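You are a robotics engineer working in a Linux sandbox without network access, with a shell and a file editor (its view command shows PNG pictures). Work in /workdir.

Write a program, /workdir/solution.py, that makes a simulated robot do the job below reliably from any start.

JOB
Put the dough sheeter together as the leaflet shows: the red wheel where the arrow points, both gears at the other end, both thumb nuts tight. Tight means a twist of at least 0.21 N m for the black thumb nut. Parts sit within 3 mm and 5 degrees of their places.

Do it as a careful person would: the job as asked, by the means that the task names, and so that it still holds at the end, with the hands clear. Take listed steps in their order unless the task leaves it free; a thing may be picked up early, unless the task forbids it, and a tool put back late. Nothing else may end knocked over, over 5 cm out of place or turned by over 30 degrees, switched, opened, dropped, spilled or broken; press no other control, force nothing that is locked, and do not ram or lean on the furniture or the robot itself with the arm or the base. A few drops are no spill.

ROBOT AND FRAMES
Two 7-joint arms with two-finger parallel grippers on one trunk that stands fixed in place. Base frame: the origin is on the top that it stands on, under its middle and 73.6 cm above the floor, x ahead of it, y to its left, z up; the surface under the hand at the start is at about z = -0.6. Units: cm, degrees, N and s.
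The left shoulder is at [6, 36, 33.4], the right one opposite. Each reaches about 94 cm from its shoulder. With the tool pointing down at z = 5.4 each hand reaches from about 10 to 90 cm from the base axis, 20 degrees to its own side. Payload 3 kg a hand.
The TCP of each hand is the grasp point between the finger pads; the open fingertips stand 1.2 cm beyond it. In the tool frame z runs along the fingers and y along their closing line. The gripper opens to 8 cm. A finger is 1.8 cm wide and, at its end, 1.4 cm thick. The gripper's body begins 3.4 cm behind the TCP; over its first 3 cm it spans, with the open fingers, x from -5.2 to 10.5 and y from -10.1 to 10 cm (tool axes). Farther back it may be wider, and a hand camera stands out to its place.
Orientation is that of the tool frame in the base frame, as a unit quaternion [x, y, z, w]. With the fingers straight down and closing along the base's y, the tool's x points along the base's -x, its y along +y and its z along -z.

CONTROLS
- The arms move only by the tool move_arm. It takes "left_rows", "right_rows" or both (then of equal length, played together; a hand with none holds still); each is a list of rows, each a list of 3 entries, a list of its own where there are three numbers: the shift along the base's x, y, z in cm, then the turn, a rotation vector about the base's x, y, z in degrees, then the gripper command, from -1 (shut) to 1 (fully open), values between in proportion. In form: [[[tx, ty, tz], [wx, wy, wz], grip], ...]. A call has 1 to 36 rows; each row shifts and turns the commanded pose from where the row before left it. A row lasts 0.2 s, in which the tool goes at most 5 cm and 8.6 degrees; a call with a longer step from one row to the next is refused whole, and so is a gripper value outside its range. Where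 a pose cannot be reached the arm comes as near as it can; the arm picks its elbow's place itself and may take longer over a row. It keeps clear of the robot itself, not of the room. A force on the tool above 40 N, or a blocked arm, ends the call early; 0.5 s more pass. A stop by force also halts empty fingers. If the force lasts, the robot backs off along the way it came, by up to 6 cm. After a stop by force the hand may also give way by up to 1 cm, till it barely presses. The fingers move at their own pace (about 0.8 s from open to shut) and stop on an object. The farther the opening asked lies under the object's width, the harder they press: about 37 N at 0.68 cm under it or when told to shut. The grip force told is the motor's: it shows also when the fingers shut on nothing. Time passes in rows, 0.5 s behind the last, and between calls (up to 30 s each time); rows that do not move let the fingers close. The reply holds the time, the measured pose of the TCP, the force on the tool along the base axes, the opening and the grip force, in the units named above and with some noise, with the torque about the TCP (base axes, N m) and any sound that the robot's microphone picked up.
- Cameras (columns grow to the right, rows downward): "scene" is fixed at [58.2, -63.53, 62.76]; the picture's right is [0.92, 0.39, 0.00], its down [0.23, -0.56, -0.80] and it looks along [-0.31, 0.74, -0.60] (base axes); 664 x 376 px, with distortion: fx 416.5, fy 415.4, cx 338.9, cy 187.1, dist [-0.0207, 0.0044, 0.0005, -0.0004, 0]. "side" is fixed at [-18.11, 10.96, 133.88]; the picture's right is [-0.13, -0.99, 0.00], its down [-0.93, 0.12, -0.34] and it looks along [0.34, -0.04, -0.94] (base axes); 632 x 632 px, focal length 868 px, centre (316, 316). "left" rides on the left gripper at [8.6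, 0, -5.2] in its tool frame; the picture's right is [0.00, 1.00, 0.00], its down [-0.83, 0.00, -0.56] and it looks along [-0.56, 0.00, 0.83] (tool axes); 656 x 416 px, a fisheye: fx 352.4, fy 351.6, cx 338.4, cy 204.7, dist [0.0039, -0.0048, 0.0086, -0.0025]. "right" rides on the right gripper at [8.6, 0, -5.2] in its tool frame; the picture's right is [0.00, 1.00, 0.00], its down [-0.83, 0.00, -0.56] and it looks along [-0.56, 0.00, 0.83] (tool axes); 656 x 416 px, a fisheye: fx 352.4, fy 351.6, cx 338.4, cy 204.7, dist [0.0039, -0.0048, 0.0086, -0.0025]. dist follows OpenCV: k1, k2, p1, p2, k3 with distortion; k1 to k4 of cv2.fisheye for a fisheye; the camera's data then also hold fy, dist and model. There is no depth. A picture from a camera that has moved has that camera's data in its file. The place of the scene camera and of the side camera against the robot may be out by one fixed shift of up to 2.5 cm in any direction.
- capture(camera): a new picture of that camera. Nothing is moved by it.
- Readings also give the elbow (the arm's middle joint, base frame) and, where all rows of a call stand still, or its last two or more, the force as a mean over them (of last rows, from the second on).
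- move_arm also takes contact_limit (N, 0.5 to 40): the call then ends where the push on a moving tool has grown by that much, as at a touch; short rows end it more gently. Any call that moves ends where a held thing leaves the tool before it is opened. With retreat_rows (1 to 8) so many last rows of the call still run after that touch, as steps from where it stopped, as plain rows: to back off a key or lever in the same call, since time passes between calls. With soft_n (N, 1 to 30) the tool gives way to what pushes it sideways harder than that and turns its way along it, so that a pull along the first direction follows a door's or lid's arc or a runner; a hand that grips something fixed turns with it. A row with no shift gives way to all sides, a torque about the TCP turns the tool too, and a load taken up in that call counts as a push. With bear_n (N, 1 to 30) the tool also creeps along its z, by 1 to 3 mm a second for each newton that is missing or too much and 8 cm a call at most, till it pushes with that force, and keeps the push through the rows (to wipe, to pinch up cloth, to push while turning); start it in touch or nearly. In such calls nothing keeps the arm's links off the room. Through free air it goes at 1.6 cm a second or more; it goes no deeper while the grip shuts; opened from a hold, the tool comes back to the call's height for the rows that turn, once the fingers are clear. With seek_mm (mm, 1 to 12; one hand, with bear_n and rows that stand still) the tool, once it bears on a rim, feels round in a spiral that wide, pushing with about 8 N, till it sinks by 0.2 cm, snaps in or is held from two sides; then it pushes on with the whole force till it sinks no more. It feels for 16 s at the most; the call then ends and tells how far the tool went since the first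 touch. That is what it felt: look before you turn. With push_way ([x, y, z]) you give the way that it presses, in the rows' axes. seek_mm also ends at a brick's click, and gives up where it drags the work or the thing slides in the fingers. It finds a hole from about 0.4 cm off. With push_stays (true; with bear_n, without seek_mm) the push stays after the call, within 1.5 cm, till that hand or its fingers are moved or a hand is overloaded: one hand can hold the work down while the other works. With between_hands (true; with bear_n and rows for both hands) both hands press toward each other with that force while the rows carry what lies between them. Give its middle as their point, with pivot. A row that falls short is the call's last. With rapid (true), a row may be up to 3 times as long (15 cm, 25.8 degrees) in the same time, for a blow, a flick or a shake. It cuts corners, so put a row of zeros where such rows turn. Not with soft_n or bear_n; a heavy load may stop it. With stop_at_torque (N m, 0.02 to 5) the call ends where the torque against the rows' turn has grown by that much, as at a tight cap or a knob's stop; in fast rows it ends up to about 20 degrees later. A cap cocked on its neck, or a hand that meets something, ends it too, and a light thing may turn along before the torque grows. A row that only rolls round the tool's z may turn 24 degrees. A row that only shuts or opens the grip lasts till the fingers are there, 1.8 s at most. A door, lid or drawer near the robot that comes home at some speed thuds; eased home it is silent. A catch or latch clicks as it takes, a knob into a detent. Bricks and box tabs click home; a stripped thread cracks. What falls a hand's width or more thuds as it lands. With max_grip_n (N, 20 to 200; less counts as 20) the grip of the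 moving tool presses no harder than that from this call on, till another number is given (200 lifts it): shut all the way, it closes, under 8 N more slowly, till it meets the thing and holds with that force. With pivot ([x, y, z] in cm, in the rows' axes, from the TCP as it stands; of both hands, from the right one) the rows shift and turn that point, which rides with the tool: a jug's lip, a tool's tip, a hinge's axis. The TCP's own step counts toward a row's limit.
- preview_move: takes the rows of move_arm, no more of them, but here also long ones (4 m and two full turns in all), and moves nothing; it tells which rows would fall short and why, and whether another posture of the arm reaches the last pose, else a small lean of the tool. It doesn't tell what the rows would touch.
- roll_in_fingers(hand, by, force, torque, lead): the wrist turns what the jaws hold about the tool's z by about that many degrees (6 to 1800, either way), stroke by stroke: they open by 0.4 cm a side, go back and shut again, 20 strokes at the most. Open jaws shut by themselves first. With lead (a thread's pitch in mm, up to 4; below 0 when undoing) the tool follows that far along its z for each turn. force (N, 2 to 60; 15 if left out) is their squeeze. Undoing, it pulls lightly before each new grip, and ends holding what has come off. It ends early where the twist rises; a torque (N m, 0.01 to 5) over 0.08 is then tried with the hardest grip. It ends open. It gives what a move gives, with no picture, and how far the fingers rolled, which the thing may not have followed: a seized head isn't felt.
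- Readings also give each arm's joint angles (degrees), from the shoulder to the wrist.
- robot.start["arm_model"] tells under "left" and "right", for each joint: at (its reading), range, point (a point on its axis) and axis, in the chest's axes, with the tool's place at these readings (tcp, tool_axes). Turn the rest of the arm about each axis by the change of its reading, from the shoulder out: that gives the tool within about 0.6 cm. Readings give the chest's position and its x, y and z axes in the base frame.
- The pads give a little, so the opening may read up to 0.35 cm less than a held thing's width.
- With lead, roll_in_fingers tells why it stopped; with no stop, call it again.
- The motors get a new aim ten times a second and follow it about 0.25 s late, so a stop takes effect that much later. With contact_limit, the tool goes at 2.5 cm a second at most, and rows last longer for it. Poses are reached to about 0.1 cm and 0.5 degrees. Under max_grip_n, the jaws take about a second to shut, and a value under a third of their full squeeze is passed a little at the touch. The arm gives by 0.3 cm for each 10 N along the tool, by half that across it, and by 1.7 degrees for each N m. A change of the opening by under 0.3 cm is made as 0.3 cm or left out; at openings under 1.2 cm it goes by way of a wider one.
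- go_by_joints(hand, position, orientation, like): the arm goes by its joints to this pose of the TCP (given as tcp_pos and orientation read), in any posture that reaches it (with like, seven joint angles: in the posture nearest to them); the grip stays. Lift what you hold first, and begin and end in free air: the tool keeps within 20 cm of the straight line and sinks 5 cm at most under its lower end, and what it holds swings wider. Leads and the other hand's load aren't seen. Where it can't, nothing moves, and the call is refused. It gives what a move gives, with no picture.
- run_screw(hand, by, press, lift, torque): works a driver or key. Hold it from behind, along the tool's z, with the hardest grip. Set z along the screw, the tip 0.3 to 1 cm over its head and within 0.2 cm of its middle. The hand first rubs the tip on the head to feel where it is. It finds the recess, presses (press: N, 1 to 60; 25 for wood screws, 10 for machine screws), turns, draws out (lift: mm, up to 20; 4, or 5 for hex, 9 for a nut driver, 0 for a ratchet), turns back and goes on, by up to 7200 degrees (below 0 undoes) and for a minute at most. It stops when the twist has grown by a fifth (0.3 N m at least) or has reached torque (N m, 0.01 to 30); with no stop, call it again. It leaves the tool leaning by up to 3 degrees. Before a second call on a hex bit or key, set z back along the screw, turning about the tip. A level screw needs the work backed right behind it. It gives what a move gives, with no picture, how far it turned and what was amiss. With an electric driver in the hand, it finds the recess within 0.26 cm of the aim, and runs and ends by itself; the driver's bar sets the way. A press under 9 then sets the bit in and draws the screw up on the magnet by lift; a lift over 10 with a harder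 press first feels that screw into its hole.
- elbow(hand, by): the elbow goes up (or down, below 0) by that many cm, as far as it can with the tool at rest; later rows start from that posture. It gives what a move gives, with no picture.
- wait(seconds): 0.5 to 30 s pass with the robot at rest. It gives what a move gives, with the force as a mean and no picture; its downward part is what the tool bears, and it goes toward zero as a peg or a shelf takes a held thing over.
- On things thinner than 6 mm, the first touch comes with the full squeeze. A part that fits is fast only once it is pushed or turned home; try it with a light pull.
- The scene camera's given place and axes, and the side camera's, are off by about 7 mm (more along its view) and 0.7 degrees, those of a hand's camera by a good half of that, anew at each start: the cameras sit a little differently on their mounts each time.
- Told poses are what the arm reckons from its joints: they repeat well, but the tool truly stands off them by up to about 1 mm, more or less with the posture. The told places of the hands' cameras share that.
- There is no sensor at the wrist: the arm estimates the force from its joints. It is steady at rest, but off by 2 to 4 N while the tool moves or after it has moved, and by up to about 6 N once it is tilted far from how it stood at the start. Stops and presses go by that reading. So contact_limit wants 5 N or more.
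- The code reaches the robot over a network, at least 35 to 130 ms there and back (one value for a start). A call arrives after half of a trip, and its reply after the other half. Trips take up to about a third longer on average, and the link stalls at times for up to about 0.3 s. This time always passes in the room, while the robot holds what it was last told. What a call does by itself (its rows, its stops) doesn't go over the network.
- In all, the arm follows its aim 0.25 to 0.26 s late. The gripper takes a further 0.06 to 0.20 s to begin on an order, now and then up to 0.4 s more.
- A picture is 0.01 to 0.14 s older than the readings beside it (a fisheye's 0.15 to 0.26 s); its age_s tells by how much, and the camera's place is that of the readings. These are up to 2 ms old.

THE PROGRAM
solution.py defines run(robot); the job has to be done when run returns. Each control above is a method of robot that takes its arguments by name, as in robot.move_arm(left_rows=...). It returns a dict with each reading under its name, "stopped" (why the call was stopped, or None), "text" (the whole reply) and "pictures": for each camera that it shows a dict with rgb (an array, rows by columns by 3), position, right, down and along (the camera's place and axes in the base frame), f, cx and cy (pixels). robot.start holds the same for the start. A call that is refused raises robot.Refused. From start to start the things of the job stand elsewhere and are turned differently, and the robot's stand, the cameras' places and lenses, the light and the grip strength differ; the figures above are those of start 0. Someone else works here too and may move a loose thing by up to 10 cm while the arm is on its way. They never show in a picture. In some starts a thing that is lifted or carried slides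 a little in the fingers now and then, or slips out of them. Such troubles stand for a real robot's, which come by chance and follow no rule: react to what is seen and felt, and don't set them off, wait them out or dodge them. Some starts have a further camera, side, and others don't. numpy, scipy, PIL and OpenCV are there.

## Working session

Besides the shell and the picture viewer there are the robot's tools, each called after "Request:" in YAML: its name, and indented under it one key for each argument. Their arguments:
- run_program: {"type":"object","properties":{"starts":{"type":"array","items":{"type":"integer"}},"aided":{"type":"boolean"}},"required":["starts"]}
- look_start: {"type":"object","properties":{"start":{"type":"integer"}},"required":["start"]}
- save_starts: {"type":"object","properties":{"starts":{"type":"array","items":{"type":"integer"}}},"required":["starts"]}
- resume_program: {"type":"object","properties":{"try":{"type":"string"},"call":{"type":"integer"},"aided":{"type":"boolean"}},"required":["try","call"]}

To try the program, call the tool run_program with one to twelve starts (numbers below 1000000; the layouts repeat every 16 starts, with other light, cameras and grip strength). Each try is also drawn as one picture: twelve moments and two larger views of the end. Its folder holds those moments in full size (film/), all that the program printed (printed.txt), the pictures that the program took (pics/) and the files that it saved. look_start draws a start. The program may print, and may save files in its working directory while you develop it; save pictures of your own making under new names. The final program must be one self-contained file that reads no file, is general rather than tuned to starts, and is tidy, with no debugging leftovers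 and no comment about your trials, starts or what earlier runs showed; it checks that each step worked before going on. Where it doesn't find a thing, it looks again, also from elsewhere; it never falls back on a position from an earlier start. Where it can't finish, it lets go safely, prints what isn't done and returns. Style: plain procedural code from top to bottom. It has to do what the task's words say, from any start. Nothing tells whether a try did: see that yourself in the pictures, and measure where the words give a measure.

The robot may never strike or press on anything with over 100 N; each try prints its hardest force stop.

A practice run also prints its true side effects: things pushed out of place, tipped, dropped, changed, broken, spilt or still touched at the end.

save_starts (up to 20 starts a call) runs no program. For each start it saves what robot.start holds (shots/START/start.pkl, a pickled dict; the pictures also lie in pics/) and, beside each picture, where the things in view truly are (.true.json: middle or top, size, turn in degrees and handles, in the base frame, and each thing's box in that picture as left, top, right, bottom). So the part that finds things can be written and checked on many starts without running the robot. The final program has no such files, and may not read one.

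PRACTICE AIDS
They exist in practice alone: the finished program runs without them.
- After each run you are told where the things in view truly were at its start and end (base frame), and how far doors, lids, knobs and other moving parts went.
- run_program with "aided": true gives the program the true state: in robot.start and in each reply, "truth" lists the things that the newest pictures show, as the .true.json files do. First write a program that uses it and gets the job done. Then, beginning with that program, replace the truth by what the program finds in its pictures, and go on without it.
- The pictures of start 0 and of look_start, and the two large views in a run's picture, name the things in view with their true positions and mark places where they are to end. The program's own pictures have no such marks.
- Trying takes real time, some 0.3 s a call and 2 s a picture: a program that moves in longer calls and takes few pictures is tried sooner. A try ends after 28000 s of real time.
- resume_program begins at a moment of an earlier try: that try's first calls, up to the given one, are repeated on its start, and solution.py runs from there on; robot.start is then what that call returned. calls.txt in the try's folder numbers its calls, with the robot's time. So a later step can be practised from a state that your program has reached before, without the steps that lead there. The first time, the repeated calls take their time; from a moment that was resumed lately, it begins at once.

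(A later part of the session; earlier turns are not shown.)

```bash
cd /workdir && cat src/h_parts.py src/i_sight.py
```

```text
# ---------------------------------------------------------------- finding the loose parts

def leanings(tilts, count):
    return [turn(turn(Z, 360 * index / count)[:, 0], tilt) for tilt in tilts for index in range(count if tilt % 180 else 1)]


def spun(axes, yaws):
    return [turn(Z, yaw) @ one for one in axes for yaw in yaws]


# For each kind: how many there are, its colour patches as seen from above and their heights over the table,
# the level of the patches in the model, how far its seeds may be off, and the attitudes it may lie in.
ROLLER_PATCHES = [('steel', 0, 5.5, 1.4, 0.4), ('brass', 7.4, 0.9, 0.7, 0), ('brass', -7.4, 0.9, 0.7, 0)]
ROLLER_ATTITUDES = spun([turn(Y, pitch) for pitch in range(-20, 21, 5)], (-4, 0, 4))
KINDS = {
    'wheel roller': {'count': 1, 'seeds': 3, 'sure': 0.36, 'patches': ROLLER_PATCHES + [('red', 9.3, 0.5, 2.4, 0)] * 2, 'heights': (3, 5),
                     'level': 0, 'span': (1, 1, 1.25), 'yaws': range(0, 360, 6), 'attitudes': ROLLER_ATTITUDES},
    'plain roller': {'count': 1, 'seeds': 3, 'sure': 0.36, 'patches': ROLLER_PATCHES + [('white', -9.1, 0.4, 1.6, 0)], 'heights': (2.5, 5),
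                     'level': 0, 'span': (1, 1, 1.25), 'yaws': range(0, 360, 6), 'attitudes': ROLLER_ATTITUDES},
    'bridge': {'count': 1, 'seeds': 4, 'sure': 0.48, 'patches': [('green', 0, 8, 2.5, 0.5)], 'heights': (1, 2.5), 'level': 0.5,
               'span': (1, 1, 1.25), 'yaws': range(0, 180, 6),
               'attitudes': spun(leanings((0, 7, 14), 8) + [turn(X, roll) for roll in range(26, 340, 14)], (-2, 2))},
    'plate': {'count': 2, 'seeds': 8, 'sure': 0.48, 'patches': [('white', 0, 5, 2.4, 0.7)], 'heights': (1,), 'level': 0.5,
              'span': (0.75, 0.75, 1.25), 'yaws': range(0, 180, 6),
              'attitudes': spun(leanings((0, 10), 8) + [turn(X, roll) for roll in range(18, 350, 18)], (-2, 2))},
    'block': {'count': 4, 'seeds': 12, 'sure': 0.45, 'patches': [('brass', 0, 0.7, 0.7, 0.7)], 'heights': (1.7,), 'level': 0,
              'span': (0.5, 0.5, 0.75), 'yaws': [0],
              'attitudes': spun([np.eye(3), turn(X, 90), turn(Y, 90)], range(0, 180, 15))
              + spun(leanings((28,), 6), range(0, 180, 20))},
    'nut': {'count': 2, 'seeds': 30, 'sure': 0.48, 'patches': [('black', 0, 1.0, 1.0, 0.8)], 'heights': (1.7,), 'level': 0.2,
            'span': (0.5, 0.5, 0.75), 'yaws': [0], 'attitudes': leanings((0, 22, 45, 90, 140, 180), 10)},
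}
# The turn after which a part looks much the same, and a weight for its fit upside down, where other edges show.
TWINS = {'plain roller': (pose(axes=turn(Z, 180)), 1), 'bridge': (pose(BRIDGE_THICKNESS * Z, turn(X, 180)), 0.8),
         'plate': (pose(0.58 * Z, turn(X, 180)), 0.9), 'nut': (pose(0.37 * Z, turn(X, 180)), 1.1)}


def colour_match(job, views, thing, at):
    """How well the pictures show a thing's colours at a pose; None where they don't show the place."""
    found = []
    for view in views:
        seen = inverse(camera_of(job, view)) @ at
        screens = screens_in(job, view, screening(job, view, thing))
        for colour, x, length, width, _ in KINDS[thing['kind']]['patches']:
            spots = [(x + a * length, b * width, KINDS[thing['kind']]['level']) for a in (-0.8, -0.3, 0.3, 0.8) for b in (-0.7, 0.7)]
            points = apply(seen, np.array(spots) * thing['scale'])
            pixels = project(view['lens'], points)
            good = (points[:, 2] > 1) & (pixels > 2).all(1) & (pixels < np.array(view['rgb'].shape[1::-1]) - 3).all(1)
            for solids, screen_seen, scale in screens:
                back = inverse(screen_seen)
                good &= ~hidden(solids, back[:3, 3] / scale, apply(back, points) / scale)
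            found.extend(sample(colour_share(job, view, colour), pixels[None])[0, good])
    return np.mean(found) if len(found) >= 5 else None


def rate_pose(job, views, thing, guess):
    """The worth of a thing's best fit near a guess, by its edges and its colours, and that pose."""
    at, share = fit_thing(job, views, thing, guess)
    sunk = table_height(job) - thing_points(thing, at)[:, 2].min()
    if sunk > 0.3:
        at, share = fit_thing(job, views, thing, shifted(at, Z * (sunk - 0.1)), (1, 1, 0.001, 0.01, 0.01, 15))
    match = colour_match(job, views, thing, at)
    # Shade and glint can spoil the colours, so they count for less where the edges fit well.
    return 0 if match is None else share * np.sqrt(max(match, 0.8 * ramp(share, 0.45, 0.6))), at


def pin_down(job, views, thing, poses, span, tries):
    """Searches the poses for the one that fits the views; gives the thing that pose, and returns its worth."""
    twin, weight = TWINS.get(thing['kind'], (None, 1))

    def merit(fit):
        return fit[0] * (weight if fit[1][2, 2] < -0.3 else 1)

    guesses = best_poses(job, views[:4], thing, poses, span, tries)
    fits = [(0, thing['pose'])] + [rate_pose(job, views, thing, guess) for guess in guesses]
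    if twin is not None:
        fits.append(rate_pose(job, views, thing, max(fits, key=merit)[1] @ twin))
    worth, thing['pose'] = max(fits, key=merit)
    return worth


def overlaps(thing, other):
    """Whether a thing's middle lies in or right at another thing."""
    middle = apply(inverse(other['pose']) @ thing['pose'], [Z * KINDS[thing['kind']]['level']]) / other['scale']
    return inside_distance(other['model']['solids'], middle)[0] < (0.4 if other['kind'] in KINDS else -0.5 if other is FEET else -0.2)


def nut_holes(job, views, height, known, region):
    """Seeds for nuts that don't stand out from a dark ground: black discs with a darker middle."""
    maps = from_above(job, views, ['black', 'grain'], table_height(job) + height + 0.5, known)
    radius = np.hypot(*(np.indices((11, 11)) - 5)) * CELL / job['frame']['scale']
    hole, disc = (cells / cells.sum() for cells in (radius < 0.4, (radius > 0.55) & (radius < 1.2)))
    holes = 20 * cv2.filter2D(maps['grain'], -1, disc - hole) * cv2.filter2D(maps['black'], -1, disc) ** 3
    return [(*peak, height) for peak in map_peaks({'holes': holes}, [('holes', 0, 0.1, 0.1, 0)], [0], 5, 2, region)]


def candidates(job, views, kind, region, wanted, lift):
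    """Things of a kind that the views show apart from the known things, on the table or so much over it; the likeliest first."""
    facts, peaks, found = KINDS[kind], [], []
    colours = sorted({patch[0] for patch in facts['patches']})
    known = [thing for thing in lying_things(job) if not lift or thing['kind'] == kind]
    for height in np.add(facts['heights'], lift):
        maps = from_above(job, views, colours, table_height(job) + height, known)
        peaks += [(*peak, height) for peak in map_peaks(maps, facts['patches'], facts['yaws'], facts['seeds'], 3, region)]
    if kind == 'nut':
        peaks += [peak for height in (1, 2) for peak in nut_holes(job, views, height + lift, known, region)]
    for strength, place, yaw, height in sorted(peaks, key=lambda peak: -peak[0]):
        sure = [thing for thing in found if thing['worth'] > facts['sure']]
        if len(sure) >= wanted or strength < 0.1:
            break
        at = pose((*place, table_height(job) + height - facts['level']), turn(Z, yaw))
        thing = make_thing(kind, at, job['frame']['scale'])
        near = best_views(job, views, thing, 6)
        if near and not any(overlaps(thing, other) for other in sure + [FEET]):
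            poses = [at @ pose(axes=axes) for axes in facts['attitudes']]
            worth = pin_down(job, near, thing, poses, facts['span'], 3)
            witnesses = sum(colour_match(job, [view], thing, thing['pose']) is not None for view in near)
            thing['worth'] = worth * min(1, 0.4 + strength) * min(1, 0.25 + 0.2 * witnesses)
            found.append(thing)
    kept = []
    for thing in sorted(found, key=lambda thing: -thing['worth']):
        if thing['worth'] > 0.25 and not any(overlaps(thing, other) for other in kept + lying_things(job) + [FEET]):
            kept.append(thing)
    return kept


# ---------------------------------------------------------------- close looks

SIDES = np.array([turn(Z, bearing) @ turn(Y, lean)[:, 2] for lean in (12, 34, 50) for bearing in range(0, 360, 30)])
# Where a hand's camera looks from and at to see its half of the table.
SURVEY = [((42, 14, 42), (30, 6, 0)), ((24, 12, 42), (36, 2, 0)), ((22, 22, 42), (13, 16, 0)),
          ((28, 38, 42), (26, 46, 0)), ((44, 38, 42), (48, 46, 0)), ((44, 22, 42), (56, 24, 0))]


def size_of(thing):
    return np.linalg.norm(model_points(thing['model']), axis=1).max() * thing['scale']


def look_at(job, hand, thing, earlier, span):
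    """A picture of a thing from a side that shows it well and differs from the earlier views, or None."""
    scene, points = surroundings(job, hand), thinned(thing_points(thing), size_of(thing) / 2)
    middle = (points.min(0) + points.max(0)) / 2
    eyes, here = middle + span * SIDES, tool_now(job, hand) @ job['mounts'][hand]
    cost = 0.4 * np.linalg.norm(eyes - here[:3, 3], axis=1) + 60 * np.abs(SIDES[:, 2] - 0.83)
    for view in earlier:
        cost += 90 * np.maximum(0, 1.05 - np.linalg.norm(SIDES - unit(camera_of(job, view)[:3, 3] - middle), axis=1))
    others = [other for other in lying_things(job, [thing]) if distance(other['pose'], pose(middle)) < span + size_of(other)]
    for index, eye in enumerate(eyes):
        backs = [(other, inverse(other['pose'])) for other in others]
        cost[index] += 120 * np.mean(np.any([np.zeros(len(points))] + [
            hidden(other['model']['solids'], apply(back, eye) / other['scale'], apply(back, points + 0.4 * Z) / other['scale'])
            for other, back in backs], 0))
    for steepest, count in ((25, 4), (50, 14), (70, len(eyes))):
        for eye in eyes[np.argsort(cost)[:count]]:
            view = look_from(job, hand, eye, middle, scene, steepest)
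            if view:
                return view
    return None


def look_round(job, hand, thing, count, span, earlier=()):
    """The earlier views of a thing and so many more."""
    take_turn(job, hand)
    views = list(earlier)
    for _ in range(count):
        views += filter(None, [look_at(job, hand, thing, views, span)])
    return views


def survey(job, spread=0):
    """Pictures of the whole table from both hands."""
    views = []
    for hand, side in (('right', -1), ('left', 1)):
        take_turn(job, hand)
        scene = surroundings(job, hand)
        for eye, target in SURVEY:
            eye = np.multiply(eye, (1, side, 1)) + job['chance'].uniform(-spread, spread, 3)
            views += filter(None, [look_from(job, hand, eye, np.multiply(target, (1, side, 1)), scene)])
    return views


def level_out(thing):
    """Turns a roller's z upwards, and takes a part that lies all but flat to lie flat."""
    axes = thing['pose'][:3, :3]
    upright = max([a * axis for axis in axes.T for a in SIGNS], key=lambda way: way[2])
    if 'roller' in thing['kind']:
        across = unit(np.cross(Z, axes[:, 0]))
        axes = np.c_[axes[:, 0], across, np.cross(axes[:, 0], across)]
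    elif np.radians(slant(upright)) * size_of(thing) < 0.12:
        axes = turn(np.cross(upright, Z) + 1e-9, slant(upright)) @ axes
    thing['pose'] = pose(thing['pose'][:3, 3], axes)


def forget(job, thing):
    job['things'] = [other for other in job['things'] if other is not thing]


def loose_parts(job, kind=None):
    return [thing for thing in lying_things(job) if thing['kind'] in KINDS and not thing['placed']
            and kind in (None, thing['kind'])]


def search_region(job):
    return on_table(job, 1) & (GRID[..., 0] > -3) & ~footprint(job['leaflet'], 1)


def missing(job, kind):
    return KINDS[kind]['count'] - sum(thing['kind'] == kind for thing in job['things'])


def add_parts(job, views, kind, region, least=0.25, lift=0):
    """Takes up the missing parts of a kind that the views show in a region."""
    found = candidates(job, views, kind, region, missing(job, kind), lift) if missing(job, kind) else []
    for thing in found:
        thing['worth'] -= 0.1 * sum(np.linalg.norm(place - thing['pose'][:3, 3]) < 1.5 for place in job['vain'])
        debug('candidate', kind, thing['pose'][:3, 3], round(thing['worth'], 2), round(slant(thing['pose'][:3, 2])))
    for thing in sorted(found, key=lambda thing: -thing['worth'])[:missing(job, kind)]:
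        if thing['worth'] > least:
            level_out(thing)
            job['things'].append(thing)


def look_for(job, kind, place=None):
    """Looks for missing parts: round a place where one was, all over the table, and on the frame."""
    views, wanted, sure = [], missing(job, kind) - 1, KINDS[kind]['sure']
    if place is not None:
        spot = make_thing('spot', pose((*place[:2], table_height(job) + 2)), 1.0, MODELS['block'])
        views += look_round(job, hands_for(job, place)[0], spot, 4, 34)
        add_parts(job, views, kind, search_region(job) & (np.linalg.norm(GRID - place[:2], axis=-1) < 22), 0.8 * sure)
    if missing(job, kind) > wanted:
        views += survey(job, 4)
        add_parts(job, views, kind, search_region(job), 0.75 * sure)
    if missing(job, kind) > wanted:
        near = [view for hand in HANDS for view in look_round(job, hand, job['frame'], 4, 25)]
        for lift in (0, 1, 4.5, 6, 7.5, 10, 11.5, 13, 14.5):
            add_parts(job, near, kind, footprint(job['frame'], 1), 0.85 * sure, lift)
        add_parts(job, views + near, kind, search_region(job), 0.2)


def find_again(job, thing):
    forget(job, thing)
    look_for(job, thing['kind'], thing['pose'][:3, 3])


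def inspect(job, thing):
    """Pins a part down from nearby, and sees that its neighbours have not moved; tells whether the part is there."""
    hand, span = hands_for(job, thing['pose'][:3, 3])[0], 21 + size_of(thing) / 2
    views = look_round(job, hand, thing, 2, span) or look_round(job, OTHER[hand], thing, 2, span)
    facts, start = KINDS[thing['kind']], thing['pose']
    poses = [pose(start[:3, 3], axes @ start[:3, :3]) for axes in spun([np.eye(3)], range(-6, 7, 3))]
    worth = pin_down(job, views, thing, poses, (1, 1, 1), 2) if views else 0
    if views and (worth < facts['sure'] + 0.1 or size_of(thing) < 3):
        views = look_round(job, views[0]['hand'], thing, int(worth < facts['sure']), span, views)
        poses = [thing['pose']] + [pose(start[:3, 3], turn(Z, heading(start[:3, 0])) @ axes) for axes in facts['attitudes']]
        worth = pin_down(job, views, thing, poses, (1, 1, 1), 5)
    level_out(thing)
    debug('inspect', thing['kind'], [view['name'] for view in views], round(worth, 2), thing['pose'][:3, 3], thing['pose'][:3, 3] - start[:3, 3], thing['pose'][2, :3])
    thing['worth'] = worth
    if worth < 0.7 * facts['sure']:
        job['vain'].append(start[:3, 3])
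        return False
    for other in neighbours(job, thing, 16):
        match = colour_match(job, views, other, other['pose'])
        debug('  neighbour', other['kind'], other['pose'][:2, 3], match and round(match, 2))
        if match is not None and match < 0.15 and fit_thing(job, views, other, other['pose'], (0.3, 0.3, 0.3, 3, 3, 3))[1] < 0.33:
            find_again(job, other)
    return True


def seated(job, hand, thing):
    """Looks whether a part sits at its place. If not, it counts as a loose part where it is seen."""
    goal, views = thing['pose'], []

    def off(at):
        return np.linalg.norm(thing_points(thing, at) - thing_points(thing, goal), axis=1).max()

    for _ in range(2):
        views = look_round(job, hand, thing, 2, 20, views)
        at, share = fit_thing(job, views, thing, goal, (0.15, 0.15, 0.4, 2, 2, 2))
        debug('seated', [view['name'] for view in views], round(share, 2), at[:3, 3] - goal[:3, 3], round(off(at), 2))
        if share > 0.42 and off(at) < 0.3:
            break
    else:
        poses = [pose(goal[:3, 3] + 1.5 * Z, axes @ goal[:3, :3]) for axes in leanings((0, 6, 12), 8)]
        for guess in best_poses(job, views, thing, poses, (0.5, 0.5, 1.75), 4):
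            other, other_share = fit_thing(job, views, thing, guess)
            at, share = max((at, share), (other, other_share - 0.06), key=lambda fit: fit[1])
        debug('seated?', round(share, 2), at[:3, 3] - goal[:3, 3], round(off(at), 2))
    thing['placed'] = share > 0.3 and off(at) < 0.45
    if not thing['placed']:
        thing['pose'] = at
    return thing['placed']


def read_arrow(job, views):
    """How many more views show the red arrow on the frame's base pointing along the frame's x than against it."""
    frame, votes = job['frame'], 0
    spots = np.stack(np.meshgrid(np.arange(-2.2, 2.21, 0.05), np.arange(-0.9, 0.91, 0.05)), -1)
    x, y = np.moveaxis(np.abs(spots[6:-6, 6:-6]), -1, 0)
    arrow = np.where(spots[6:-6, 6:-6, 0] < 0.45, y < 0.17, y < 0.45 * (1.6 - x) / 1.15).astype(np.float32)
    for side in SIGNS:
        points = np.dstack([spots + (0, side * 7.45), np.full(spots.shape[:2], BASE_TOP + 0.05)])
        for view in views:
            seen = inverse(camera_of(job, view)) @ frame['pose']
            if not hidden(frame['model']['solids'], inverse(seen)[:3, 3] / frame['scale'], points[18, ::8]).any():
                red = sample(tints(view['rgb'])[..., 0], project(view['lens'], apply(seen, points * frame['scale'])))
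                back, ahead = (cv2.matchTemplate(red, arrow[:, ::a].copy(), cv2.TM_CCOEFF_NORMED).max() for a in SIGNS)
                debug('arrow', side, round(back, 2), round(ahead, 2))
                votes += ramp(max(back, ahead), 0.6, 0.75) * np.clip((ahead - back) / 0.08, -1, 1)
    return votes
```

```bash
cd /workdir && cat src/i_a_grips.py
```

```text
# ---------------------------------------------------------------- planning grips

# The leaflet's steps: what is fitted, its name, and its place in the frame.
STEPS = ([('wheel roller', 'wheel roller', (0, 0, SLOT_FLOOR + 1.02))]
         + [('block', 'lower block', (a * UPRIGHT_X, 0, SLOT_FLOOR + 3.16)) for a in SIGNS]
         + [('plain roller', 'plain roller', (0, 0, SLOT_FLOOR + 5.3))]
         + [('block', 'upper block', (a * UPRIGHT_X, 0, SLOT_FLOOR + 7.44)) for a in SIGNS]
         + [('bridge', 'bridge', (0, 0, UPRIGHT_TOP))]
         + [('nut', 'thumb nut', (a * UPRIGHT_X, a * STUD_Y, UPRIGHT_TOP + BRIDGE_THICKNESS + 0.75)) for a in SIGNS]
         + [('plate', 'feed plate', (0, a * PIN_Y, PIN_POST_TOP)) for a in SIGNS])
HALF_TURNS = [np.eye(3), turn(Z, 180)]
ROLLS = [turn(X, roll) for roll in range(-45, 46, 15)]
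SYMMETRIES = {'wheel roller': ROLLS, 'plain roller': ROLLS, 'bridge': HALF_TURNS, 'plate': HALF_TURNS,
              'block': HALF_TURNS + [turn(X, 180), turn(Y, 180)], 'nut': spun([np.eye(3)], range(0, 360, 20))}
# The attitudes that a part can be set down in: the right ones, then the wrong ones.
FACES = {'block': [[np.eye(3), turn(X, 180)], [turn(axis, 90 * a) for axis in (X, Y) for a in SIGNS]],
         'nut': [[np.eye(3)], [turn(Y, 180)]], 'plate': [[np.eye(3)], [turn(Y, 180)]], 'bridge': [[np.eye(3)], [turn(Y, 180)]],
         'plain roller': [ROLLS], 'wheel roller': [[turn(Y, -5) @ roll for roll in ROLLS]]}
LEAST_GAP, STEEPEST, HOVER, STAND_OFF = 0.2, 56, 0.7, 8
MEETING_PLACES = [(42, 0, 32), (48, 0, 38), (38, 0, 40)]


def loosened(width, slack=0.7):
    """The opening at which the fingers are clear of a width."""
    return np.clip(np.add(width, slack), 1.3, 8)


def grip_family(scale, width, closings, spots, offsets, pitches, exact=True):
    """Grips that put a spot of the part at an offset from the TCP; spots and offsets end with a cost."""
    return [{'tool': pose(np.multiply(spot[:3], scale), closing @ turn(Y, pitch)) @ pose((-aside, 0, -depth)),
             'width': width * scale, 'cost': spot[3] + cost, 'exact': exact}
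            for closing in closings for spot in spots for aside, depth, cost in offsets for pitch in pitches]


def make_grips(job, kind):
    """The ways to hold a part. With an exact grip it can go to its place; the others only serve to lay it elsewhere."""
    scale = job['frame']['scale']
    across, along = [half @ DOWN for half in HALF_TURNS], [turn(Z, 90 * a) @ DOWN for a in SIGNS]
    middle, pitches, around = [(0, 0, 0, 0)], range(-40, 41, 10), range(-180, 180, 10)
    if 'roller' in kind:
        balance = 0.5 if kind == 'wheel roller' else -0.3
        grips = grip_family(scale, 4.0, across, [(x, 0, 0, 1.5 * abs(x - balance)) for x in np.arange(-4.5, 4.6, 0.75)],
                            [(0, 0, 0)], range(-50, 51, 5))
        if kind == 'wheel roller':
            grips += grip_family(scale, 1.23, along, [(9.28, 0, 2.4, 25)], [(0, 0, 0)], pitches, False)
    elif kind == 'bridge':
        offsets = [(0, 0.55, 0), (0, 0.9, 1)]
        grips = grip_family(scale, 1.38, across[:1], [(x, 0, 1.75, 1.5 * abs(x)) for x in np.arange(-2.7, 2.8, 0.9)], offsets, pitches)
        grips += grip_family(scale, 6.72, along[:1], [(0, 0, 1.75, 5)], offsets, pitches, False)
        grips += grip_family(scale, 5.88, across[:1], [(x, 0, 0.4, 4 + abs(x)) for x in (-7, -5, 0, 5, 7)], [(0, 1, 0)], around, False)
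    elif kind == 'plate':
        grips = grip_family(scale, 0.49, along, [(5.415, y, 1.6, abs(y)) for y in (-1.8, -0.9, 0, 0.9, 1.8)],
                            [(0, 0.55, 0), (0, 0.9, 1.5)], pitches)
        grips += grip_family(scale, 5.66, across, [(0, 0, 0.3, 2), (5.3, 0, 1.2, 3)], [(0, 0.5, 0), (0, 1.1, 1)], around, False)
    elif kind == 'nut':
        grips = grip_family(scale, 2.86, across[:1], [(0, 0, 0.2, 0)], [(0, 0.65, 0), (0, 0.95, 2)], [0])
        grips += grip_family(scale, 2.86, across[:1], [(0, 0, 0.1, 0)], [(0, 0.3, 0), (0, 0.65, 0.5), (0, 1, 2)], around, False)
    else:
        offsets = [(aside, depth, 3 * abs(aside) + cost) for aside in (-0.45, 0, 0.45)
                   for depth, cost in ((0.55, 0), (0.85, 0.3), (1.15, 1.5))]
        grips = grip_family(scale, 2.26, along[:1], middle, offsets, range(-90, 90, 10))
        offsets = [(0, depth, 2 * depth) for depth in (0.55, 1.0, 1.4)]
        grips += grip_family(scale, 2.8, across[:1], middle, offsets, range(-90, 90, 10), False)
        grips += grip_family(scale, 2.2, [turn(X, 90) @ DOWN], middle, offsets, range(-90, 90, 10), False)
    gaps = hand_room(job, model_points(MODELS[kind]) * scale, [grip['tool'] for grip in grips],
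                     [grip['width'] + 0.5 for grip in grips])
    return [grip for grip, gap in zip(grips, gaps) if gap > 0.12]


def points_near(scene, place, radius=24):
    return scene['points'][scene['tree'].query_ball_point(place, radius)]


def tool_gaps(job, points, tools, openings):
    """The least gaps between the hand at these poses and the points, the table or the walls."""
    tools = np.asarray(tools)
    tips = np.array([(0.9 * a, b, 1.2) for a, b in CORNERS]) * np.ones((len(tools), 1, 1))
    tips[..., 1] *= np.reshape(openings, (-1, 1)) / 2 + 1.42
    walls = [wall_room(job, corners @ tools[:, :3, :3].transpose(0, 2, 1) + tools[:, None, :3, 3]).min(1)
             for corners in (job['hand points'], tips)]
    return np.min([hand_room(job, points, tools, openings), walls[0] - 0.3, walls[1] + 0.1], 0)


def shaft_gaps(job, points, tools, openings, back=0.0, least=LEAST_GAP):
    """The same for the whole way in: straight down, and then by so much along the fingers."""
    tools, gaps = np.asarray(tools), np.ones(len(tools))
    openings = np.broadcast_to(openings, len(tools))
    for along, up in [(along, 0) for along in np.arange(0, back + 0.1, 0.8)] + [(back, up) for up in (1, 2, 3.5, 5.5, 8, 11)]:
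        left = gaps >= least
        if left.any():
            moved = tools[left]
            moved[:, :3, 3] += up * Z - along * moved[:, :3, 2]
            gaps[left] = np.minimum(gaps[left], tool_gaps(job, points, moved, openings[left]))
    return gaps


def tilt_cost(tool):
    return (slant(-tool[:3, 2]) / 14) ** 2


def strain(scene, tool):
    """What a leaning tool costs, more if it points away from the arm, and a wrist near its end."""
    outward = unit((tool[:3, 3] - scene['arm']['point'][0])[:2]) @ tool[:2, 2]
    return (tilt_cost(tool) + 6 * max(0, outward - 0.25)
            + 0.4 * max(0, abs(bearing_and_roll(scene['arm'], tool)[1] + 45) - 140))


def blinded(scene, tool):
    """Whether something stands between the camera and the fingers."""
    return scene['tree'].query(apply(tool, np.linspace(1, 0.3, 12)[:, None] * NOMINAL_MOUNT[:3, 3]))[0].min() < 0.5


def ways_in(job, scene, thing, goal, seats, width, spare=0.0):
    """For each seat in the hand, the ways for a part to its place: cost, tool pose, and how far short the hand stops.

    A block slides down the rest of its slot. spare is room for the seat to turn out otherwise.
    """
    points, ways, least = points_near(scene, goal[:3, 3]), [[] for _ in seats], LEAST_GAP - 0.1 + spare / 3
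    trials = [(index, goal @ pose(axes=symmetry) @ inverse(seat))
              for index, seat in enumerate(seats) for symmetry in SYMMETRIES[thing['kind']]]
    trials = [(index, tool) for index, tool in trials
              if slant(-tool[:3, 2]) < 48 - 10 * spare and not ('roller' in thing['kind'] and abs(tool[2, 1]) > 0.14)]
    slot = UPRIGHT_TOP * thing['scale'] + table_height(job) - goal[2, 3]
    for short in np.arange(slot - 0.1 - 2 * spare, 0, -0.3).tolist()[::-1] if thing['kind'] == 'block' else [0]:
        if trials:
            gaps = shaft_gaps(job, points, [shifted(tool, Z * short) for _, tool in trials], loosened(width), least=least)
            for (index, tool), gap in zip(trials, gaps):
                if gap >= least:
                    blind = thing['kind'] == 'plate' and blinded(scene, shifted(tool, 1.2 * Z))
                    ways[index].append((strain(scene, tool) + short + 1.2 / gap + 8 * blind, tool, short))
            trials = [trial for trial, gap in zip(trials, gaps) if gap < 0.35]
    return [sorted(found, key=lambda way: way[0]) for found in ways]


def grudge(job, tool):
    """What it costs to come back to a grip that has been tried."""
    return sum(cost for old, cost in job['tried'] if distance(tool, old) < 1.5 and angle_between(tool, old) < 25)


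def ways_to_take(job, scene, thing, grips):
    """Grips for which the hand has room where the part lies, open and shut, the best first."""
    others = points_near(scene, thing['pose'][:3, 3])
    points = np.concatenate([others, thing_points(thing)])
    trials = [(grip, thing['pose'] @ pose(axes=symmetry) @ grip['tool'])
              for grip in grips for symmetry in SYMMETRIES[thing['kind']]]
    trials = sorted([(grip['cost'] + strain(scene, tool) + grudge(job, tool), grip, tool)
                     for grip, tool in trials if slant(-tool[:3, 2]) < STEEPEST], key=lambda trial: trial[0])
    for first in range(0, len(trials), 100):
        costs, grips, tools = zip(*trials[first:first + 100])
        widths = [grip['width'] for grip in grips]
        options = [(slack, back, loosened(widths, slack)) for slack in (0.7, 1.2, 2.0) for back in (0, 2.4)]
        gaps = np.minimum([shaft_gaps(job, points, tools, openings, back) for _, back, openings in options],
                          shaft_gaps(job, others, tools, widths))
        extra = (np.where(gaps >= LEAST_GAP, 1.2 / np.maximum(gaps, 0.1), np.inf)
                 + [[1 / slack + back / 2] for slack, back, _ in options])
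        for index in np.argsort(costs + extra.min(0))[:np.isfinite(extra.min(0)).sum()]:
            _, back, openings = options[extra[:, index].argmin()]
            yield {'cost': costs[index] + extra[:, index].min(), 'grip': grips[index], 'tool': tools[index],
                   'opening': openings[index], 'back': back}


def pinches(thing, tools, openings):
    """How deep a small part lies between the pads at these poses, and how wide it is there."""
    x, y, z = (tools[:, :3, :3].transpose(0, 2, 1) @ (thinned(thing_points(thing), 0.25).T - tools[:, :3, 3:])).transpose(1, 0, 2)
    depth = np.minimum(1.2 - z, 1.2 - np.abs(x)) * (np.abs(y) < openings[:, None] / 2)
    bite = np.zeros(len(tools))
    for level in np.arange(0.1, 1.01, 0.1):
        inside = depth > level
        width = np.where(inside, y, -9).max(1) - np.where(inside, y, 9).min(1)
        bite += 0.1 * ramp(width / np.ptp(model_points(thing['model']), axis=0)[:2].max() / thing['scale'], 0.45, 0.62)
    return bite


def leaning_tools(values):
    """Tool poses from rows that begin with a bearing, a pitch and a roll; their places are still to be filled in."""
    tools = np.tile(np.eye(4), (len(values), 1, 1))
    tools[:, :3, :3] = Rotation.from_euler('ZYX', values[:, :3], degrees=True).as_matrix() @ DOWN
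    return tools


def overreach(arm, tools):
    """How much too near to the shoulder, or too far from it, the wrist is at these tool poses."""
    spans = np.linalg.norm(tools[:, :3, 3] - 25 * tools[:, :3, 2] - arm['point'][1], axis=1)
    return np.maximum(0, np.abs(spans - 55) - 20)


def best_values(job, judge, low, high):
    """Searches from all bearings for the rows of values that a judge rates highest."""
    chance, low, high = job['chance'], np.r_[-720, low], np.r_[720, high]
    values = chance.uniform(low, high, (24, 100, len(low)))
    values[..., 0] = 15 * (np.arange(24)[:, None] + chance.random((24, 100)))
    values = np.concatenate([rows[np.argsort(-judge(rows)[0])[:2]] for rows in values])
    for kept in np.geomspace(48, 8, 26).astype(int):
        shape = (len(values), 420 // len(values))
        steps = chance.normal(0, np.r_[100, (high - low)[1:]], (*shape, len(low))) * 10 ** chance.uniform(-2, -0.9, (*shape, 1))
        trials = np.clip(values[:, None] + steps * (np.arange(shape[1]) > 0)[:, None], low, high)
        worth = judge(trials.reshape(-1, len(low)))[0].reshape(shape)
        values = trials[np.arange(shape[0]), worth.argmax(1)][np.argsort(-worth.max(1))[:kept]]
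    return values


def cramped_ways(job, scene, thing):
    """Searches all leanings of the hand for some pinch of a small part where no regular grip has room."""
    middle = thing['pose'][:3, 3]
    others, beside = (thinned(points_near(scene, middle, radius), 0.3) for radius in (20, 9))
    points = np.concatenate([others, thinned(thing_points(thing), 0.2)])

    def judge(values):
        tools = leaning_tools(values)
        tools[:, :3, 3] = middle - (tools[:, :3, :3] @ values[:, 3:6, None])[..., 0]
        bite, gaps = pinches(thing, tools, values[:, 6]), shaft_gaps(job, points, tools, values[:, 6], least=0.1)
        for closing in (0.5, 1):
            free = gaps >= 0.1
            openings = values[free, 6] + closing * (2.2 - values[free, 6])
            gaps[free] = np.clip(shaft_gaps(job, beside, tools[free], openings, least=0.1), 0.1, gaps[free])
        worth = (np.minimum(gaps, 0.45) + 0.3 * np.minimum(gaps, 0.7) + np.minimum(bite, 0.55) + 0.3 * bite
                 - 0.04 * np.abs(values[:, 4]) - (values[:, 1] / 140) ** 2 - (values[:, 2] / 60) ** 2
                 - 0.05 * overreach(scene['arm'], tools) - [grudge(job, tool) / 40 for tool in tools])
        return worth, tools, bite, gaps

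    found = best_values(job, judge, (-55, -25, -0.8, -2.5, 0.3, 3), (55, 25, 0.8, 2.5, 2.2, 8))
    for values, worth, tool, bite, gap in zip(found, *judge(found)):
        debug('cramped', round(worth, 2), round(bite, 2), round(gap, 2), values.round(1))
        if bite > 0.35 and gap > max(0.12, 0.5 - 0.05 * thing['tries']):
            yield {'cost': -worth, 'tool': tool, 'opening': values[6], 'back': 0, 'aside': values[4], 'grip': {
                'tool': inverse(thing['pose']) @ tool @ pose(values[4] * Y), 'width': 2.6 * thing['scale'], 'exact': False}}


def free_height(scene, tool, cover, least):
    """How far over a pose the hand, with what it holds, is in free air, or else has the most room."""
    heights = np.arange(least, 24, 1.5)
    rooms = scene['tree'].query(apply(tool, cover) + heights[:, None, None] * Z, distance_upper_bound=2.4)[0].min(1)
    return heights[np.argmax(np.minimum(rooms, 3) - 0.03 * heights)]


def posture_over(job, hand, scene, tool, height, aside=0.0):
    """A posture over a tool pose from which the arm can go straight down to it, or None."""
    above = shifted(tool, Z * height + aside)
    for joints, _ in clear_postures(job, hand, [above], scene, 1.0, with_hand=False):
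        way = follow(job['arms'][hand], joints, between(above, shifted(tool, -Z * 0.3)))
        if way is not None and arm_room(job, hand, way, scene, with_hand=False).min() > 0.6:
            return joints
    return None


def stretch(job, hand, places):
    """How far places are from an arm's handiest distance."""
    return np.abs(np.linalg.norm(places[..., :2] - job['arms'][hand]['point'][0, :2], axis=-1) - 52)


def hands_for(job, place):
    return sorted(HANDS, key=lambda hand: stretch(job, hand, place) - 4 * (hand == job['busy']))


def planning_scene(job, hand, without):
    """The surroundings as they will be once the other arm has made way."""
    other, arm = OTHER[hand], job['arms'][OTHER[hand]]
    at = tool_at(arm, PARKED)
    parked = {other + '_joint angles': PARKED, other + '_tcp_pos': at[:3, 3],
              other + '_orientation': Rotation.from_matrix(at[:3, :3]).as_quat()}
    return surroundings({**job, 'reply': {**job['reply'], **parked}}, hand, without)


def plan_take(job, hand, scene, thing, ways, can_finish):
    """The first of the ways to take a part that the arm reaches and can go on from."""
    tried = []
    for way in ways:
        if any(angle_between(way['tool'], old) < 7 and distance(way['tool'], old) < 1 for old in tried):
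            continue
        cover = np.concatenate([scene['cover'], thinned(thing_points(thing, inverse(way['grip']['tool'])), 1)])
        height = free_height(scene, way['tool'], cover, 7.5)
        joints = posture_over(job, hand, scene, way['tool'], height, -way['back'] * way['tool'][:3, 2])
        if joints is None:
            tried.append(way['tool'])
        elif can_finish(way['grip']):
            return {**way, 'hand': hand, 'joints': joints, 'height': height}
    return None


def plan_fitting(job, thing, goal, without=()):
    """A way to take a part so that it can go straight to its place, or None."""
    grips = [grip for grip in job['grips'][thing['kind']] if grip['exact']]
    plans = []
    for hand in hands_for(job, thing['pose'][:3, 3]):
        if thing['kind'] == 'nut' and overreach(job['arms'][hand], pose(goal[:3, 3], DOWN)[None])[0] > 0:
            continue
        scene = planning_scene(job, hand, [thing, *without])
        ways = ways_in(job, scene, thing, goal, [inverse(grip['tool']) for grip in grips], grips[0]['width'], 0.3)
        usable = [{**grip, 'cost': grip['cost'] + found[0][0], 'ways': found} for grip, found in zip(grips, ways) if found]
        plan = plan_take(job, hand, scene, thing, ways_to_take(job, scene, thing, usable), lambda grip: any(
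            posture_over(job, hand, scene, tool, 11) is not None for _, tool, _ in grip['ways'][:4]))
        if plan:
            plans.append(plan)
            if plan['cost'] < 11:
                break
    return min(plans, key=lambda plan: plan['cost'], default=None)


def lies_right(thing):
    """Whether a part lies on the face that it is fitted on, more or less."""
    return max(face[2] @ thing['pose'][2, :3] for face in FACES[thing['kind']][0]) > 0.7


def ways_to_rest(job, thing, seat, width):
    """How a part that sits so in the hand can be laid on the open table: cost, whether on a wrong face, and its pose."""
    ways = []
    for wrong, faces in enumerate(FACES[thing['kind']]):
        for face in faces:
            for ease in (0, -7, 7, -14, 14) if thing['kind'] in ('block', 'nut') else (0,):
                at = pose(axes=face @ turn(seat[1, :3], ease))
                at[:3, 3] = 35, 0, table_height(job) - thing_points(thing, at)[:, 2].min()
                tool = at @ inverse(seat)
                if slant(-tool[:3, 2]) < STEEPEST and tool_gaps(job, np.zeros((0, 3)), [tool], width + 1)[0] > 0.1:
                    ways.append((40 * wrong + abs(ease) + tilt_cost(tool) / 2, wrong, at))
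                    break
    return sorted(ways, key=lambda way: way[0])


def resting_cost(job, thing, seat, width):
    """What it costs to lay a part that sits so in the hand on its right face, or None if that can't be done."""
    return next((cost for cost, wrong, _ in ways_to_rest(job, thing, seat, width) if not wrong), None)


def ways_to_pass(job, thing, seat, width):
    """Grips by which the other hand can take a part over and lay it right: its tool in the holder's axes, and the width."""
    points = np.concatenate([group_points(HAND_BODY, 0.8), thing_points(thing, seat)]
                            + [surface_points(finger_solids(opening), 0.3) for opening in (width, loosened(width, 1.2))])
    ways = []
    for grip in job['grips'][thing['kind']]:
        cost = resting_cost(job, thing, inverse(grip['tool']), grip['width'])
        if cost is not None:
            tools = np.array([seat @ pose(axes=symmetry) @ grip['tool'] for symmetry in SYMMETRIES[thing['kind']]])
            gaps = np.min([hand_room(job, points, tools @ pose(-back * Z), loosened(grip['width'], slack))
                           for back, slack in ((0, 0.9), (0, 1.6), (1, 1.6), (2, 1.6), (4, 1.6))], 0)
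            ways += [(grip['cost'] + cost + 3 / gap + 5 * tool[2, 2], tool, grip['width'])
                     for tool, gap in zip(tools, gaps) if gap > 0.3]
    return [way[1:] for way in sorted(ways, key=lambda way: way[0])]


def plan_meeting(job, giver, taking):
    """Postures of the giving and of the taking arm in which their hands face each other in the open air, or None."""
    taker, line, plans = OTHER[giver], unit(Z - taking[:3, 2]), []
    scenes = {hand: planning_scene(job, hand, []) for hand in HANDS}
    across = unit(job['arms'][taker]['point'][0] - job['arms'][giver]['point'][0])
    facing = Rotation.align_vectors([across], [line])[0].as_matrix()
    for place in MEETING_PLACES:
        for roll in range(0, 360, 30):
            tool = pose(place, turn(across, roll) @ facing)
            found = [clear_postures(job, hand, [target], scenes[hand], WAY_MARGIN, count=1)
                     for hand, target in ((giver, tool), (taker, tool @ taking @ pose(-STAND_OFF * Z)))]
            if all(found):
                plans.append([options[0][0] for options in found])
    return min(plans, default=None, key=lambda plan: sum(
        posture_cost(job['arms'][hand], joints, PARKED) for hand, joints in zip((giver, taker), plan)))


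def plan_laying_down(job, hand, scene, thing, seat, width):
    """A free spot for a part, best one that both arms reach: the part's pose, the tool's, and a posture over it; or None."""
    heights = scene['points'][:, 2] - table_height(job)
    low, tall = (cKDTree(scene['points'][(heights > least) & (heights < 22), :2], balanced_tree=False) for least in (-1, 3.5))
    spots = GRID[::8, ::8][(on_table(job, 9) & (GRID[..., 0] > 15))[::8, ::8]]
    room, walls = low.query(spots)[0], wall_room(job, np.c_[spots, np.full(len(spots), 50)])
    cost = (np.maximum(0, 13 - np.minimum(tall.query(spots)[0], walls - 2)) + np.maximum(0, 6 - room) + 100 * (room < 3)
            + 0.04 * np.linalg.norm(spots - thing['pose'][:2, 3], axis=1) + 0.3 * np.maximum(0, 24 - spots[:, 0])
            + sum(4 * (np.linalg.norm(spots - old[:2, 3], axis=1) < 6) for old, _ in job['tried'][-3:])
            + sum(0.5 * np.maximum(0, stretch(job, side, spots) - (15 if side == hand else 19)) for side in HANDS))
    tried = 0
    for _, _, lying in ways_to_rest(job, thing, seat, width)[:2]:
        for spot in spots[np.argsort(cost)[:300]]:
            points = points_near(scene, (*spot, 0), 32)
            poses = [pose((*spot, lying[2, 3]), axes) for axes in spun([lying[:3, :3]], range(0, 360, 30))]
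            for at in sorted(poses, key=lambda at: strain(scene, at @ inverse(seat))):
                tool = at @ inverse(seat)
                if (low.query(thinned(thing_points(thing, at), 1)[:, :2])[0].min() > 1.5 and hand_room(job, points, [tool], width + 2)[0] > 0.9
                        and shaft_gaps(job, points, [tool], width + 1, least=0.1)[0] > 0.1
                        and not crowds_the_frame(job, {**thing, 'pose': at})):
                    joints, tried = posture_over(job, hand, scene, tool, 8), tried + 1
                    if joints is not None:
                        return {'at': at, 'tool': tool, 'joints': joints, 'height': 8}
                    if tried > 80:
                        return None
    return None


def plan_shifting(job, thing, without=()):
    """A way to take a part so that this hand or the other can lay it down elsewhere on its right face, or None."""
    grips = []
    for grip in job['grips'][thing['kind']]:
        cost = resting_cost(job, thing, inverse(grip['tool']), grip['width'])
        if cost is not None or not lies_right(thing):
            grips.append({**grip, 'cost': grip['cost'] + (40 if cost is None else cost)})
    scenes = {hand: planning_scene(job, hand, [thing, *without]) for hand in hands_for(job, thing['pose'][:3, 3])}

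    def can_finish(grip):
        hold = thing, inverse(grip['tool']), grip['width']
        if resting_cost(job, *hold) is None and not cramped:
            return ways_to_pass(job, *hold)
        return plan_laying_down(job, hand, scene, *hold)

    for cramped in (False, True) if size_of(thing) < 3 else (False,):
        for hand, scene in scenes.items():
            ways = cramped_ways(job, scene, thing) if cramped else ways_to_take(job, scene, thing, grips)
            plan = plan_take(job, hand, scene, thing, ways, can_finish)
            if plan:
                return plan
    return None


def way_out(job, thing):
    """Where a small part may be drawn to: out between the frame's pin posts, or else towards more room."""
    frame, points = job['frame'], thinned(thing_points(thing), 0.6)
    x, y, _ = apply(inverse(frame['pose']), thing['pose'][:3, 3])
    if abs(x) < UPRIGHT_X and abs(y) < 4.5:
        return frame['pose'][:3, :2] @ (-x, (np.copysign(5.5, y) if abs(x) < 1.3 else np.clip(y, -2.4, 2.4)) - y)
    others = np.concatenate([thing_points(other) for other in lying_things(job, [thing]) + [FEET]])
    low, tall = (cKDTree(others[others[:, 2] > least, :2]) for least in (max(points[:, 2].min(), 0) + 0.3, 5))

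    def room_after(way):
        swept = np.concatenate([points + share * way for share in np.linspace(0.15, 1, 8)])
        end = thing['pose'][:3, 3] + way
        return (min(tall.query(end[:2])[0], wall_room(job, end + 50 * Z)) - 0.5 * min(stretch(job, hand, end) for hand in HANDS)
                + 100 * min(low.query(swept[:, :2])[0].min(), 0.5))

    return max((5 * axes[:, 0] for axes in spun([np.eye(3)], range(0, 360, 15))), key=room_after)


def plan_dragging(job, hand, thing):
    """A way to set a fingertip on a small part that can't be taken and to draw it out, or None."""
    top, way = np.r_[thing['pose'][:2, 3], thing_points(thing)[:, 2].max()], way_out(job, thing)
    scene = planning_scene(job, hand, [thing])
    points = thinned(points_near(scene, top), 0.3)

    def judge(values):
        tools = leaning_tools(values)
        tips = np.array([(0.8 * a, 5.3 * b, 1.2) for a, b in CORNERS]) @ tools[:, :3, :3].transpose(0, 2, 1)
        tools[:, :3, 3] = top + values[:, 3:4] * unit(way) - tips[np.arange(len(tips)), tips[..., 2].argmin(1)]
        gaps, moved = np.ones(len(tools)), tools.copy()
        for part, up in ((0, 0), (0, HOVER), (0.5, 0), (1, 0)):
            moved[:, :3, 3] = tools[:, :3, 3] + part * values[:, 4:5] * way + up * Z
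            gaps = np.minimum(gaps, tool_gaps(job, points, moved, 8))
        free = gaps > 0.1
        gaps[free] = np.clip(shaft_gaps(job, points, moved[free], 8, least=0.1), 0.1, gaps[free])
        worth = (np.minimum(gaps, 0.5) + 0.2 * gaps + 0.35 * values[:, 4] * (gaps > 0.1)
                 - 0.1 * values[:, 3] - 0.4 * np.maximum(0, values[:, 3] - 0.3) - (values[:, 1] / 100) ** 2
                 - 0.03 * np.maximum(0, 5 - np.abs(values[:, 2])) - 0.08 * overreach(scene['arm'], tools)
                 - [grudge(job, tool) / 40 for tool in tools])
        return worth, tools, gaps

    found = best_values(job, judge, (-66, -22, -0.4, 0.3), (66, 22, 1.0 if thing['kind'] == 'nut' else 0.5, 1))
    for values, _, tool, gap in zip(found, *judge(found)):
        debug('dragging', round(gap, 2), values.round(1), way)
        pull = values[4] * way
        height = free_height(scene, shifted(tool, pull), scene['cover'], 7.5)
        joints = posture_over(job, hand, scene, tool, height, pull)
        if joints is not None and gap > max(0.11, 0.3 - 0.03 * thing['tries']):
            return {'hand': hand, 'joints': joints, 'height': height, 'tool': tool, 'pull': pull}
    return None


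def neighbours(job, thing, reach):
    """The other loose parts that come so near to a part, the nearest first."""
    tree = cKDTree(thing_points(thing))
    gaps = [(tree.query(thinned(thing_points(other), 0.5))[0].min(), other) for other in loose_parts(job) if other is not thing]
    return [other for gap, other in sorted(gaps, key=lambda pair: pair[0]) if gap < reach]


def burdens(job, thing):
    """The parts that would be caught if a part were lifted."""
    swept = np.concatenate([thinned(thing_points(thing), 0.4) + Z * height for height in np.arange(0.4, 5, 0.4)])
    return [other for other in neighbours(job, thing, 2) if other['pose'][2, 3] > thing_points(thing)[:, 2].min() + 0.3
            and inside_distance(other['model']['solids'], apply(inverse(other['pose']), swept) / other['scale']).min() < -0.15]


def blockers(job, thing):
    """The parts that leave the hand no room at a part."""
    near = neighbours(job, thing, 8)
    for other in near:
        if plan_shifting(job, thing, [other]):
            yield other
    if len(near) > 1 and plan_shifting(job, thing, near):
        yield from near


def crowds_the_frame(job, thing):
    """Whether a part lies on the frame's base, or where the fitted rollers would be in the way of the hand."""
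    frame = job['frame']
    outside = (np.abs(apply(inverse(frame['pose']), thing_points(thing))[:, :2]) - np.multiply((10, 8.5), frame['scale'])).max(1).min()
    if outside > 8 or thing['kind'] == 'wheel roller':
        return False
    fitted = np.concatenate([thing_points(make_thing(kind, goal_of(job, place), frame['scale']))
                             for kind, _, place in STEPS if 'roller' in kind and kind != thing['kind']])
    if outside < -0.3 or cKDTree(fitted[:, :2]).query(thing_points(thing)[:, :2])[0].min() < 1:
        return True
    points = np.r_[fitted, thing_points(frame)]
    scene = {'points': points, 'tree': cKDTree(points), 'arm': job['arms']['left']}
    return not any(slant(-way['tool'][:3, 2]) < 35 for way in ways_to_take(job, scene, thing, job['grips'][thing['kind']]))
```

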